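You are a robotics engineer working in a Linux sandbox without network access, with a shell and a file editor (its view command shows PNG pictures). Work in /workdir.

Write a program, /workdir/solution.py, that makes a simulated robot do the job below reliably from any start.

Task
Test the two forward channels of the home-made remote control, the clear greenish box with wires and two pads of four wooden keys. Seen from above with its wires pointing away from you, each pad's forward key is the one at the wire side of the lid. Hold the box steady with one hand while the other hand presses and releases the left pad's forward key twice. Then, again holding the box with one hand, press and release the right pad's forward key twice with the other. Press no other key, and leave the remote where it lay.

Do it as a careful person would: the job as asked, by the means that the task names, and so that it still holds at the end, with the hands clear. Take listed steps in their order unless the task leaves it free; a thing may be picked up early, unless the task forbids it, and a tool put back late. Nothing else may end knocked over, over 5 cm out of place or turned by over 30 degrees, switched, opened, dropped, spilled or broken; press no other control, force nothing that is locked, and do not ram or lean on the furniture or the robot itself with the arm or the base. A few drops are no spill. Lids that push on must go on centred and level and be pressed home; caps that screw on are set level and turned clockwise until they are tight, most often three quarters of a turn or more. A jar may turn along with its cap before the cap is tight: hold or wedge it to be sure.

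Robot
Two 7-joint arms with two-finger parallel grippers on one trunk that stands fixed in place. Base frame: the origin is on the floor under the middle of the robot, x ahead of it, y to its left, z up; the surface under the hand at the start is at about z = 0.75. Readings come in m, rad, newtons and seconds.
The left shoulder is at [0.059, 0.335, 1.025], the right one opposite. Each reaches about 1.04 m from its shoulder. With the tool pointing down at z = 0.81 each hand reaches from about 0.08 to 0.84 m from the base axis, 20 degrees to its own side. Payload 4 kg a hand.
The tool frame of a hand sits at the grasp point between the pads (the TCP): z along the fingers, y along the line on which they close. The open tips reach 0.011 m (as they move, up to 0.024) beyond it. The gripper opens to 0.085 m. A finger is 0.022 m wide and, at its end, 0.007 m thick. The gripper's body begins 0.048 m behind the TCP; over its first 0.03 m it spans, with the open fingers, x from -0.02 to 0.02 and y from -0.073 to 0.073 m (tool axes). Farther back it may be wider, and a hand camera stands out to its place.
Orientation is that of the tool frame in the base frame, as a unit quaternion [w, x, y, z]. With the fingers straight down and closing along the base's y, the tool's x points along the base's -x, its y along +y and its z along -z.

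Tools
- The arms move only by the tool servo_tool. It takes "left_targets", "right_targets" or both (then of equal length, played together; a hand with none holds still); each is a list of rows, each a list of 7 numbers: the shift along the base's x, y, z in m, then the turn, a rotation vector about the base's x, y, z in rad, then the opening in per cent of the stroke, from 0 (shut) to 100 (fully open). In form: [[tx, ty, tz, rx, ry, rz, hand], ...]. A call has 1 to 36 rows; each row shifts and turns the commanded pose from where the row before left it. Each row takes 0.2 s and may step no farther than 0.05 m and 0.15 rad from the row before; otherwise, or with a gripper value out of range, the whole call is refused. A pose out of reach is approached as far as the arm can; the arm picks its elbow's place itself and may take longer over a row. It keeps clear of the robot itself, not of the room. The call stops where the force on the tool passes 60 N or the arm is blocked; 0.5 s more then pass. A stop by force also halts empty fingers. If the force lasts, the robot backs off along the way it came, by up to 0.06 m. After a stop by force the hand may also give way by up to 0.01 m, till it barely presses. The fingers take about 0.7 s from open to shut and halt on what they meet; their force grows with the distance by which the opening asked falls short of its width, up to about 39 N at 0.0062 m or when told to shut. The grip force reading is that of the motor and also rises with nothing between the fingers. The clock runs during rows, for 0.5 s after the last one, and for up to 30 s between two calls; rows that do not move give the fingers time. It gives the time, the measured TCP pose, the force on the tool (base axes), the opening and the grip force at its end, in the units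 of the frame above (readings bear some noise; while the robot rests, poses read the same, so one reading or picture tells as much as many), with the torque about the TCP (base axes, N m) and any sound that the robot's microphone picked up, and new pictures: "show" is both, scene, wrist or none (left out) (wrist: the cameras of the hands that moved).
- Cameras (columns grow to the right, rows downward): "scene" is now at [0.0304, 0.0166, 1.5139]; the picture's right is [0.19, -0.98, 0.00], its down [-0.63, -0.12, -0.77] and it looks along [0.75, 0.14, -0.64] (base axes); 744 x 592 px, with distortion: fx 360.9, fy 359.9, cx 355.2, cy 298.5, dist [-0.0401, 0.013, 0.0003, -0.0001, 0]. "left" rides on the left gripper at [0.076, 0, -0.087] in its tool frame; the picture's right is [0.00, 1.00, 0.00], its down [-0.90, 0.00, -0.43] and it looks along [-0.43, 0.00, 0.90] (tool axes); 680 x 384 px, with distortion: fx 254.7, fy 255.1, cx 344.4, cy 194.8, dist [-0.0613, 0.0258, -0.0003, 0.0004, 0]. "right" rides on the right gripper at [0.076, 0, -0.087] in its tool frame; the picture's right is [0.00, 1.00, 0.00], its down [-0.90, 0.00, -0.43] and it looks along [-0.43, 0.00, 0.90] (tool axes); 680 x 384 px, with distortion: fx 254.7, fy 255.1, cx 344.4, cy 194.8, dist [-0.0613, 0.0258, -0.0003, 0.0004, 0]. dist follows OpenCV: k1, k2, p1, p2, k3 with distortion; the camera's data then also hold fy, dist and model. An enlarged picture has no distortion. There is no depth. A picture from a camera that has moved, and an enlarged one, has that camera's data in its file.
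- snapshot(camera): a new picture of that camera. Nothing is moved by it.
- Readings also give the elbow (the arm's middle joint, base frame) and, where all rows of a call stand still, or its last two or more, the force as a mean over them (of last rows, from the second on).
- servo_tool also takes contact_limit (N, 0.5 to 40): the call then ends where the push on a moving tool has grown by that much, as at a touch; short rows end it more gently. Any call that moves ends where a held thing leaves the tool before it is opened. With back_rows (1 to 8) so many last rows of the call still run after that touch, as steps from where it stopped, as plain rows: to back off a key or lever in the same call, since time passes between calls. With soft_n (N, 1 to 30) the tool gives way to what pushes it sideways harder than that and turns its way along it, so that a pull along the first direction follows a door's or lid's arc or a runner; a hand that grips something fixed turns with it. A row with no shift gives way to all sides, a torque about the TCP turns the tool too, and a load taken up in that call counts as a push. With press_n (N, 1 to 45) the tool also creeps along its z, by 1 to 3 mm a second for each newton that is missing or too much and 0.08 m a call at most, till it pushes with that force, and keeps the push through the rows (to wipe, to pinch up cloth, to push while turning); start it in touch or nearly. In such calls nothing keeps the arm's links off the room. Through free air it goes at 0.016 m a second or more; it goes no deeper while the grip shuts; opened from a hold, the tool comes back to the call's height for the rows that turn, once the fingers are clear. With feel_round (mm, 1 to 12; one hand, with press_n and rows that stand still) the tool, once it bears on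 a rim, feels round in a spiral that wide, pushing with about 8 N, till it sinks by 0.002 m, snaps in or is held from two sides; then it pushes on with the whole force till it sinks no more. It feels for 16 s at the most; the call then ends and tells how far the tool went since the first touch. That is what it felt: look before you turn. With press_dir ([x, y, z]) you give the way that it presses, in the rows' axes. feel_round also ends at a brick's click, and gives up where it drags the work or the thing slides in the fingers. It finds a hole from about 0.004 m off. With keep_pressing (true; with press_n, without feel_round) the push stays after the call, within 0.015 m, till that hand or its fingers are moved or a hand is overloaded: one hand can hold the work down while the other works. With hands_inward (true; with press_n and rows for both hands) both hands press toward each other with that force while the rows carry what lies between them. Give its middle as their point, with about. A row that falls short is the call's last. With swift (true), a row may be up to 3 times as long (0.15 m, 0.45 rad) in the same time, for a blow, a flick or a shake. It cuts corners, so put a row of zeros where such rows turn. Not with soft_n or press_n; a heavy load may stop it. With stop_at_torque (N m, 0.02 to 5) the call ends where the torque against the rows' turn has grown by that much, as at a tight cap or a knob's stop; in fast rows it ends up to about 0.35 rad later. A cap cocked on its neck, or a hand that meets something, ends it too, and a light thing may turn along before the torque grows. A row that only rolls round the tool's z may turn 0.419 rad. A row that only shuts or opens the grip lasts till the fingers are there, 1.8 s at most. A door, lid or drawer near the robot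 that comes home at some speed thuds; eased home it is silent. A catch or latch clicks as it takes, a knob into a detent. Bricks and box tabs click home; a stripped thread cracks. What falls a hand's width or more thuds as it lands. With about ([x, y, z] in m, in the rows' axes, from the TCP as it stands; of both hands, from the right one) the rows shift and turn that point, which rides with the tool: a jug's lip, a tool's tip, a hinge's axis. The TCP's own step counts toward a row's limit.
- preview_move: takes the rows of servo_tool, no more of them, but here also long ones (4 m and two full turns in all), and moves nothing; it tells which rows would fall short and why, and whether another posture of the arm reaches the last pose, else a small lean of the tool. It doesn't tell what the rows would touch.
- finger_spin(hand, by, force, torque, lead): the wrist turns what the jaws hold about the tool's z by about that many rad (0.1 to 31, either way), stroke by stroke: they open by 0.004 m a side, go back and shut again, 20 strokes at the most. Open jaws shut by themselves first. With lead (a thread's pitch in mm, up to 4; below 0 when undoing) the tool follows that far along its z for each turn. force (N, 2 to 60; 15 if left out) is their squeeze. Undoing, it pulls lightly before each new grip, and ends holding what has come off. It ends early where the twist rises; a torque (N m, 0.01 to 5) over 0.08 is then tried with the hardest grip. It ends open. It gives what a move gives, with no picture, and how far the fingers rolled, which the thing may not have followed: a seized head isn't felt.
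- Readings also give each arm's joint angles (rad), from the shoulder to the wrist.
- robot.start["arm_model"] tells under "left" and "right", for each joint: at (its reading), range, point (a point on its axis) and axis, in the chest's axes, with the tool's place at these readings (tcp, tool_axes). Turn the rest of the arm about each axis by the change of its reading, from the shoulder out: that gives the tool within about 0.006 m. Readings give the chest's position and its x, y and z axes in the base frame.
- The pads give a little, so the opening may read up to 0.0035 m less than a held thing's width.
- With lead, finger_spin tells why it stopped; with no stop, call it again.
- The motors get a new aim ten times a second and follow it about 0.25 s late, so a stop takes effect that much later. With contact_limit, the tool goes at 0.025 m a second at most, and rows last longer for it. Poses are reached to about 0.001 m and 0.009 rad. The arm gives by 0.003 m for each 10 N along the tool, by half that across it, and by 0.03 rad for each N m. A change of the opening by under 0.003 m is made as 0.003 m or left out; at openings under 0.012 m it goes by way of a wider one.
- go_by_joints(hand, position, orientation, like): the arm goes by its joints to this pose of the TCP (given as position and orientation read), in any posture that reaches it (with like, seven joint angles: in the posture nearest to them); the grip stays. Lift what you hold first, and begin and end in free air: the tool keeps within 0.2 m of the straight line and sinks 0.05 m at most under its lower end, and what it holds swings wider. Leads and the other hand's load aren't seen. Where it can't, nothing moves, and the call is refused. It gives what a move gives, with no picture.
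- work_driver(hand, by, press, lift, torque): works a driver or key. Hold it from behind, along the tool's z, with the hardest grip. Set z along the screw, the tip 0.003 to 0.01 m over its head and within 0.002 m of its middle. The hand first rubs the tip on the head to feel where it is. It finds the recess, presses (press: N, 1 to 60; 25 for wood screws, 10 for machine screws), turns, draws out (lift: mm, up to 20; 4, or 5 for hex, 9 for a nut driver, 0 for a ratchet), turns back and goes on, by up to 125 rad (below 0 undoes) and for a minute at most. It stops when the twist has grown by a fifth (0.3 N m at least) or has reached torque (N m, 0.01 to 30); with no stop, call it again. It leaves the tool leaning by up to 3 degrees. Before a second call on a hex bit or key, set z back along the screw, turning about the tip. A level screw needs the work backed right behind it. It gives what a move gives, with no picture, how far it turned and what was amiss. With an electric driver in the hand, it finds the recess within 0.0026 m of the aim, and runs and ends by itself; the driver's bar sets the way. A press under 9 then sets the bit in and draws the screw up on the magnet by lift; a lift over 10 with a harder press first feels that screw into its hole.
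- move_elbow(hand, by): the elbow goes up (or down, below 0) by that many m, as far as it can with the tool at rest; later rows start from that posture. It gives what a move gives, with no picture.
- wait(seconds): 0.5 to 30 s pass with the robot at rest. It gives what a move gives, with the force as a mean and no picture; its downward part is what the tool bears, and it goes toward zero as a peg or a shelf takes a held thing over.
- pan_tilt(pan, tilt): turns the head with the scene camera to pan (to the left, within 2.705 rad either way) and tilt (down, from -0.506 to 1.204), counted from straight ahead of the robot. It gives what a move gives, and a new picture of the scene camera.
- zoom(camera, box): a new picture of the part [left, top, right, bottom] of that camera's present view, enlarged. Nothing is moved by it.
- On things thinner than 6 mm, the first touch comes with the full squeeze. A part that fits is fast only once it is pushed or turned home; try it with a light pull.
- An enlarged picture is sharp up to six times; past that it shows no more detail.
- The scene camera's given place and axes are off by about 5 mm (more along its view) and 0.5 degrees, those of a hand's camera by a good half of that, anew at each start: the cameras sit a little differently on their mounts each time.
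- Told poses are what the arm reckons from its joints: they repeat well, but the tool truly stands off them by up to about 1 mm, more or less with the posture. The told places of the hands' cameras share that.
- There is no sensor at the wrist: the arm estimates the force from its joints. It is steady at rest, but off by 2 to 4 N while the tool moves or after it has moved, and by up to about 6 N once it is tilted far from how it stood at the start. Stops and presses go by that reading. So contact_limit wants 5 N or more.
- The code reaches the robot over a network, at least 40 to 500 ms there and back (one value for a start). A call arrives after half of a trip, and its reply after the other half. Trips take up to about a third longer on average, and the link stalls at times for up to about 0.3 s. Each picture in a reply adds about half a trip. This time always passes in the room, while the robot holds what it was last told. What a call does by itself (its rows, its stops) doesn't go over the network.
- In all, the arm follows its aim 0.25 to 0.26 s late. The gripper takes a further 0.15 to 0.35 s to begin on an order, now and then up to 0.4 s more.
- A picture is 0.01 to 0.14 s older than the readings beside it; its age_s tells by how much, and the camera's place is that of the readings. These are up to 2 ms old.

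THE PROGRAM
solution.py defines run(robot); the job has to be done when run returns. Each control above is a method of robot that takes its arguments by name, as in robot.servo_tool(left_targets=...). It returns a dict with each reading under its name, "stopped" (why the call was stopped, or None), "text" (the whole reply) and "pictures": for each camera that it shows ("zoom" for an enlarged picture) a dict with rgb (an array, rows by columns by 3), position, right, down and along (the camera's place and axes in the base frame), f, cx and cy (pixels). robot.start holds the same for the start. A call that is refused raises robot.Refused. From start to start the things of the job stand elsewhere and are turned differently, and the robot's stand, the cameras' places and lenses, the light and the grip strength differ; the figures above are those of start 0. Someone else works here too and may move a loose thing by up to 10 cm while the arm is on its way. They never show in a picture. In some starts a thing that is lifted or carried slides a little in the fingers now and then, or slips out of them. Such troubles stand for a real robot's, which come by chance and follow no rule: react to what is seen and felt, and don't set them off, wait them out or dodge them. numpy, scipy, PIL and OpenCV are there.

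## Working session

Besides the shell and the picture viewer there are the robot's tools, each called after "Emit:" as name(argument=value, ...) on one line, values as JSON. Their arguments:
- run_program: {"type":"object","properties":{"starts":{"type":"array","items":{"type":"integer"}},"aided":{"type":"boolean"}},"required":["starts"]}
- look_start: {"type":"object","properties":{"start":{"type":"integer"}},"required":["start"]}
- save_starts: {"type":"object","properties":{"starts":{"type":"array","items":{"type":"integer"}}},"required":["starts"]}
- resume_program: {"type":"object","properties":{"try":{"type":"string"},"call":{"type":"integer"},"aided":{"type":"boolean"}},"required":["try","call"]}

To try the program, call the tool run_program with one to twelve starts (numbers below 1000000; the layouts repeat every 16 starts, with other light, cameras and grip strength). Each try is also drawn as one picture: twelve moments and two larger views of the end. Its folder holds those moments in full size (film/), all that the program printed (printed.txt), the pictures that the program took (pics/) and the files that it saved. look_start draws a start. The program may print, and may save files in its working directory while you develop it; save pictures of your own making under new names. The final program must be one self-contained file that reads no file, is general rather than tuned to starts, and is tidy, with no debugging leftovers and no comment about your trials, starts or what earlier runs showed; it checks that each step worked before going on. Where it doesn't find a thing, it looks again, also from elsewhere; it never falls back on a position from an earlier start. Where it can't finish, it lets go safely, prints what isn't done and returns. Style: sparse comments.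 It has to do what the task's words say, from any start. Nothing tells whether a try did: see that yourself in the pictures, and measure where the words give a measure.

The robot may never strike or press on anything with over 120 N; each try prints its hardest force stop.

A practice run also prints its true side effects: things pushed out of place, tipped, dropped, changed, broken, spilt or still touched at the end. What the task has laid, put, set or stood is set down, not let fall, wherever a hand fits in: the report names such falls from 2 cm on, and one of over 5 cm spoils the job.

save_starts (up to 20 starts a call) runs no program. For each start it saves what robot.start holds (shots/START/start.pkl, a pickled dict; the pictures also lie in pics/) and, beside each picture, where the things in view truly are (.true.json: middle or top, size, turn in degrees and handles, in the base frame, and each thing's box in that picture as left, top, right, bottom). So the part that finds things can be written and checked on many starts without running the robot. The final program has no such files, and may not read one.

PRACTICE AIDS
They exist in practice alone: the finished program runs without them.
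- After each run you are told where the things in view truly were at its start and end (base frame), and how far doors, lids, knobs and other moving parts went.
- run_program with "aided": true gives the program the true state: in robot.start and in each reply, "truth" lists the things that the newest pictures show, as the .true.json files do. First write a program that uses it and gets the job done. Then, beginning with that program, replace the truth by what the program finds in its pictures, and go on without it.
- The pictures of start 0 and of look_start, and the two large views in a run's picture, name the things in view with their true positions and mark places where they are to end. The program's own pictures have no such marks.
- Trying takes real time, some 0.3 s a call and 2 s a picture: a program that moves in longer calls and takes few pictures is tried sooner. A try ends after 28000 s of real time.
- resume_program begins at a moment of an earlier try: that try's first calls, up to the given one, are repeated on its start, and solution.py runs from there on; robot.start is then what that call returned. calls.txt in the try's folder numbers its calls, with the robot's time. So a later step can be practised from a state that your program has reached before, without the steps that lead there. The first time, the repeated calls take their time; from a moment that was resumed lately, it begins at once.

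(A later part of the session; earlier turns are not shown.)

```bash
cd /workdir; md5sum solution.py; grep -nE "truth|open\(|pickle|_log|EXP" solution.py; grep -n "#" solution.py; cat runs/035_*/printed.txt runs/037_*/printed.txt | sort | uniq -c
```

```text
5f201ab57f8a9bea548ef8c688e47920  solution.py
16:# The remote's own frame: x along the box, y toward the wires, z up from the table.
36:# The light strips on the open finger pads, in the tool frame; they show how a hand camera really sits.
81:# ---------------------------------------------------------------- seeing
239:        # The pads look much alike after a half turn; the keys' shapes and the blue cell tell the ways apart.
251:# ---------------------------------------------------------------- planning, in the remote's frame
325:# Room that a plan needs, and room beyond which more is no better.
413:# ---------------------------------------------------------------- moving
453:        # Rows count in tenths of a millimetre; rounding the running sum keeps the total right.
563:# ---------------------------------------------------------------- the job
     16 Both forward keys have been pressed and released twice.
      1 The remote lies 0 mm from where it lay.
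     11 The remote lies 1 mm from where it lay.
      4 The remote lies 2 mm from where it lay.
```

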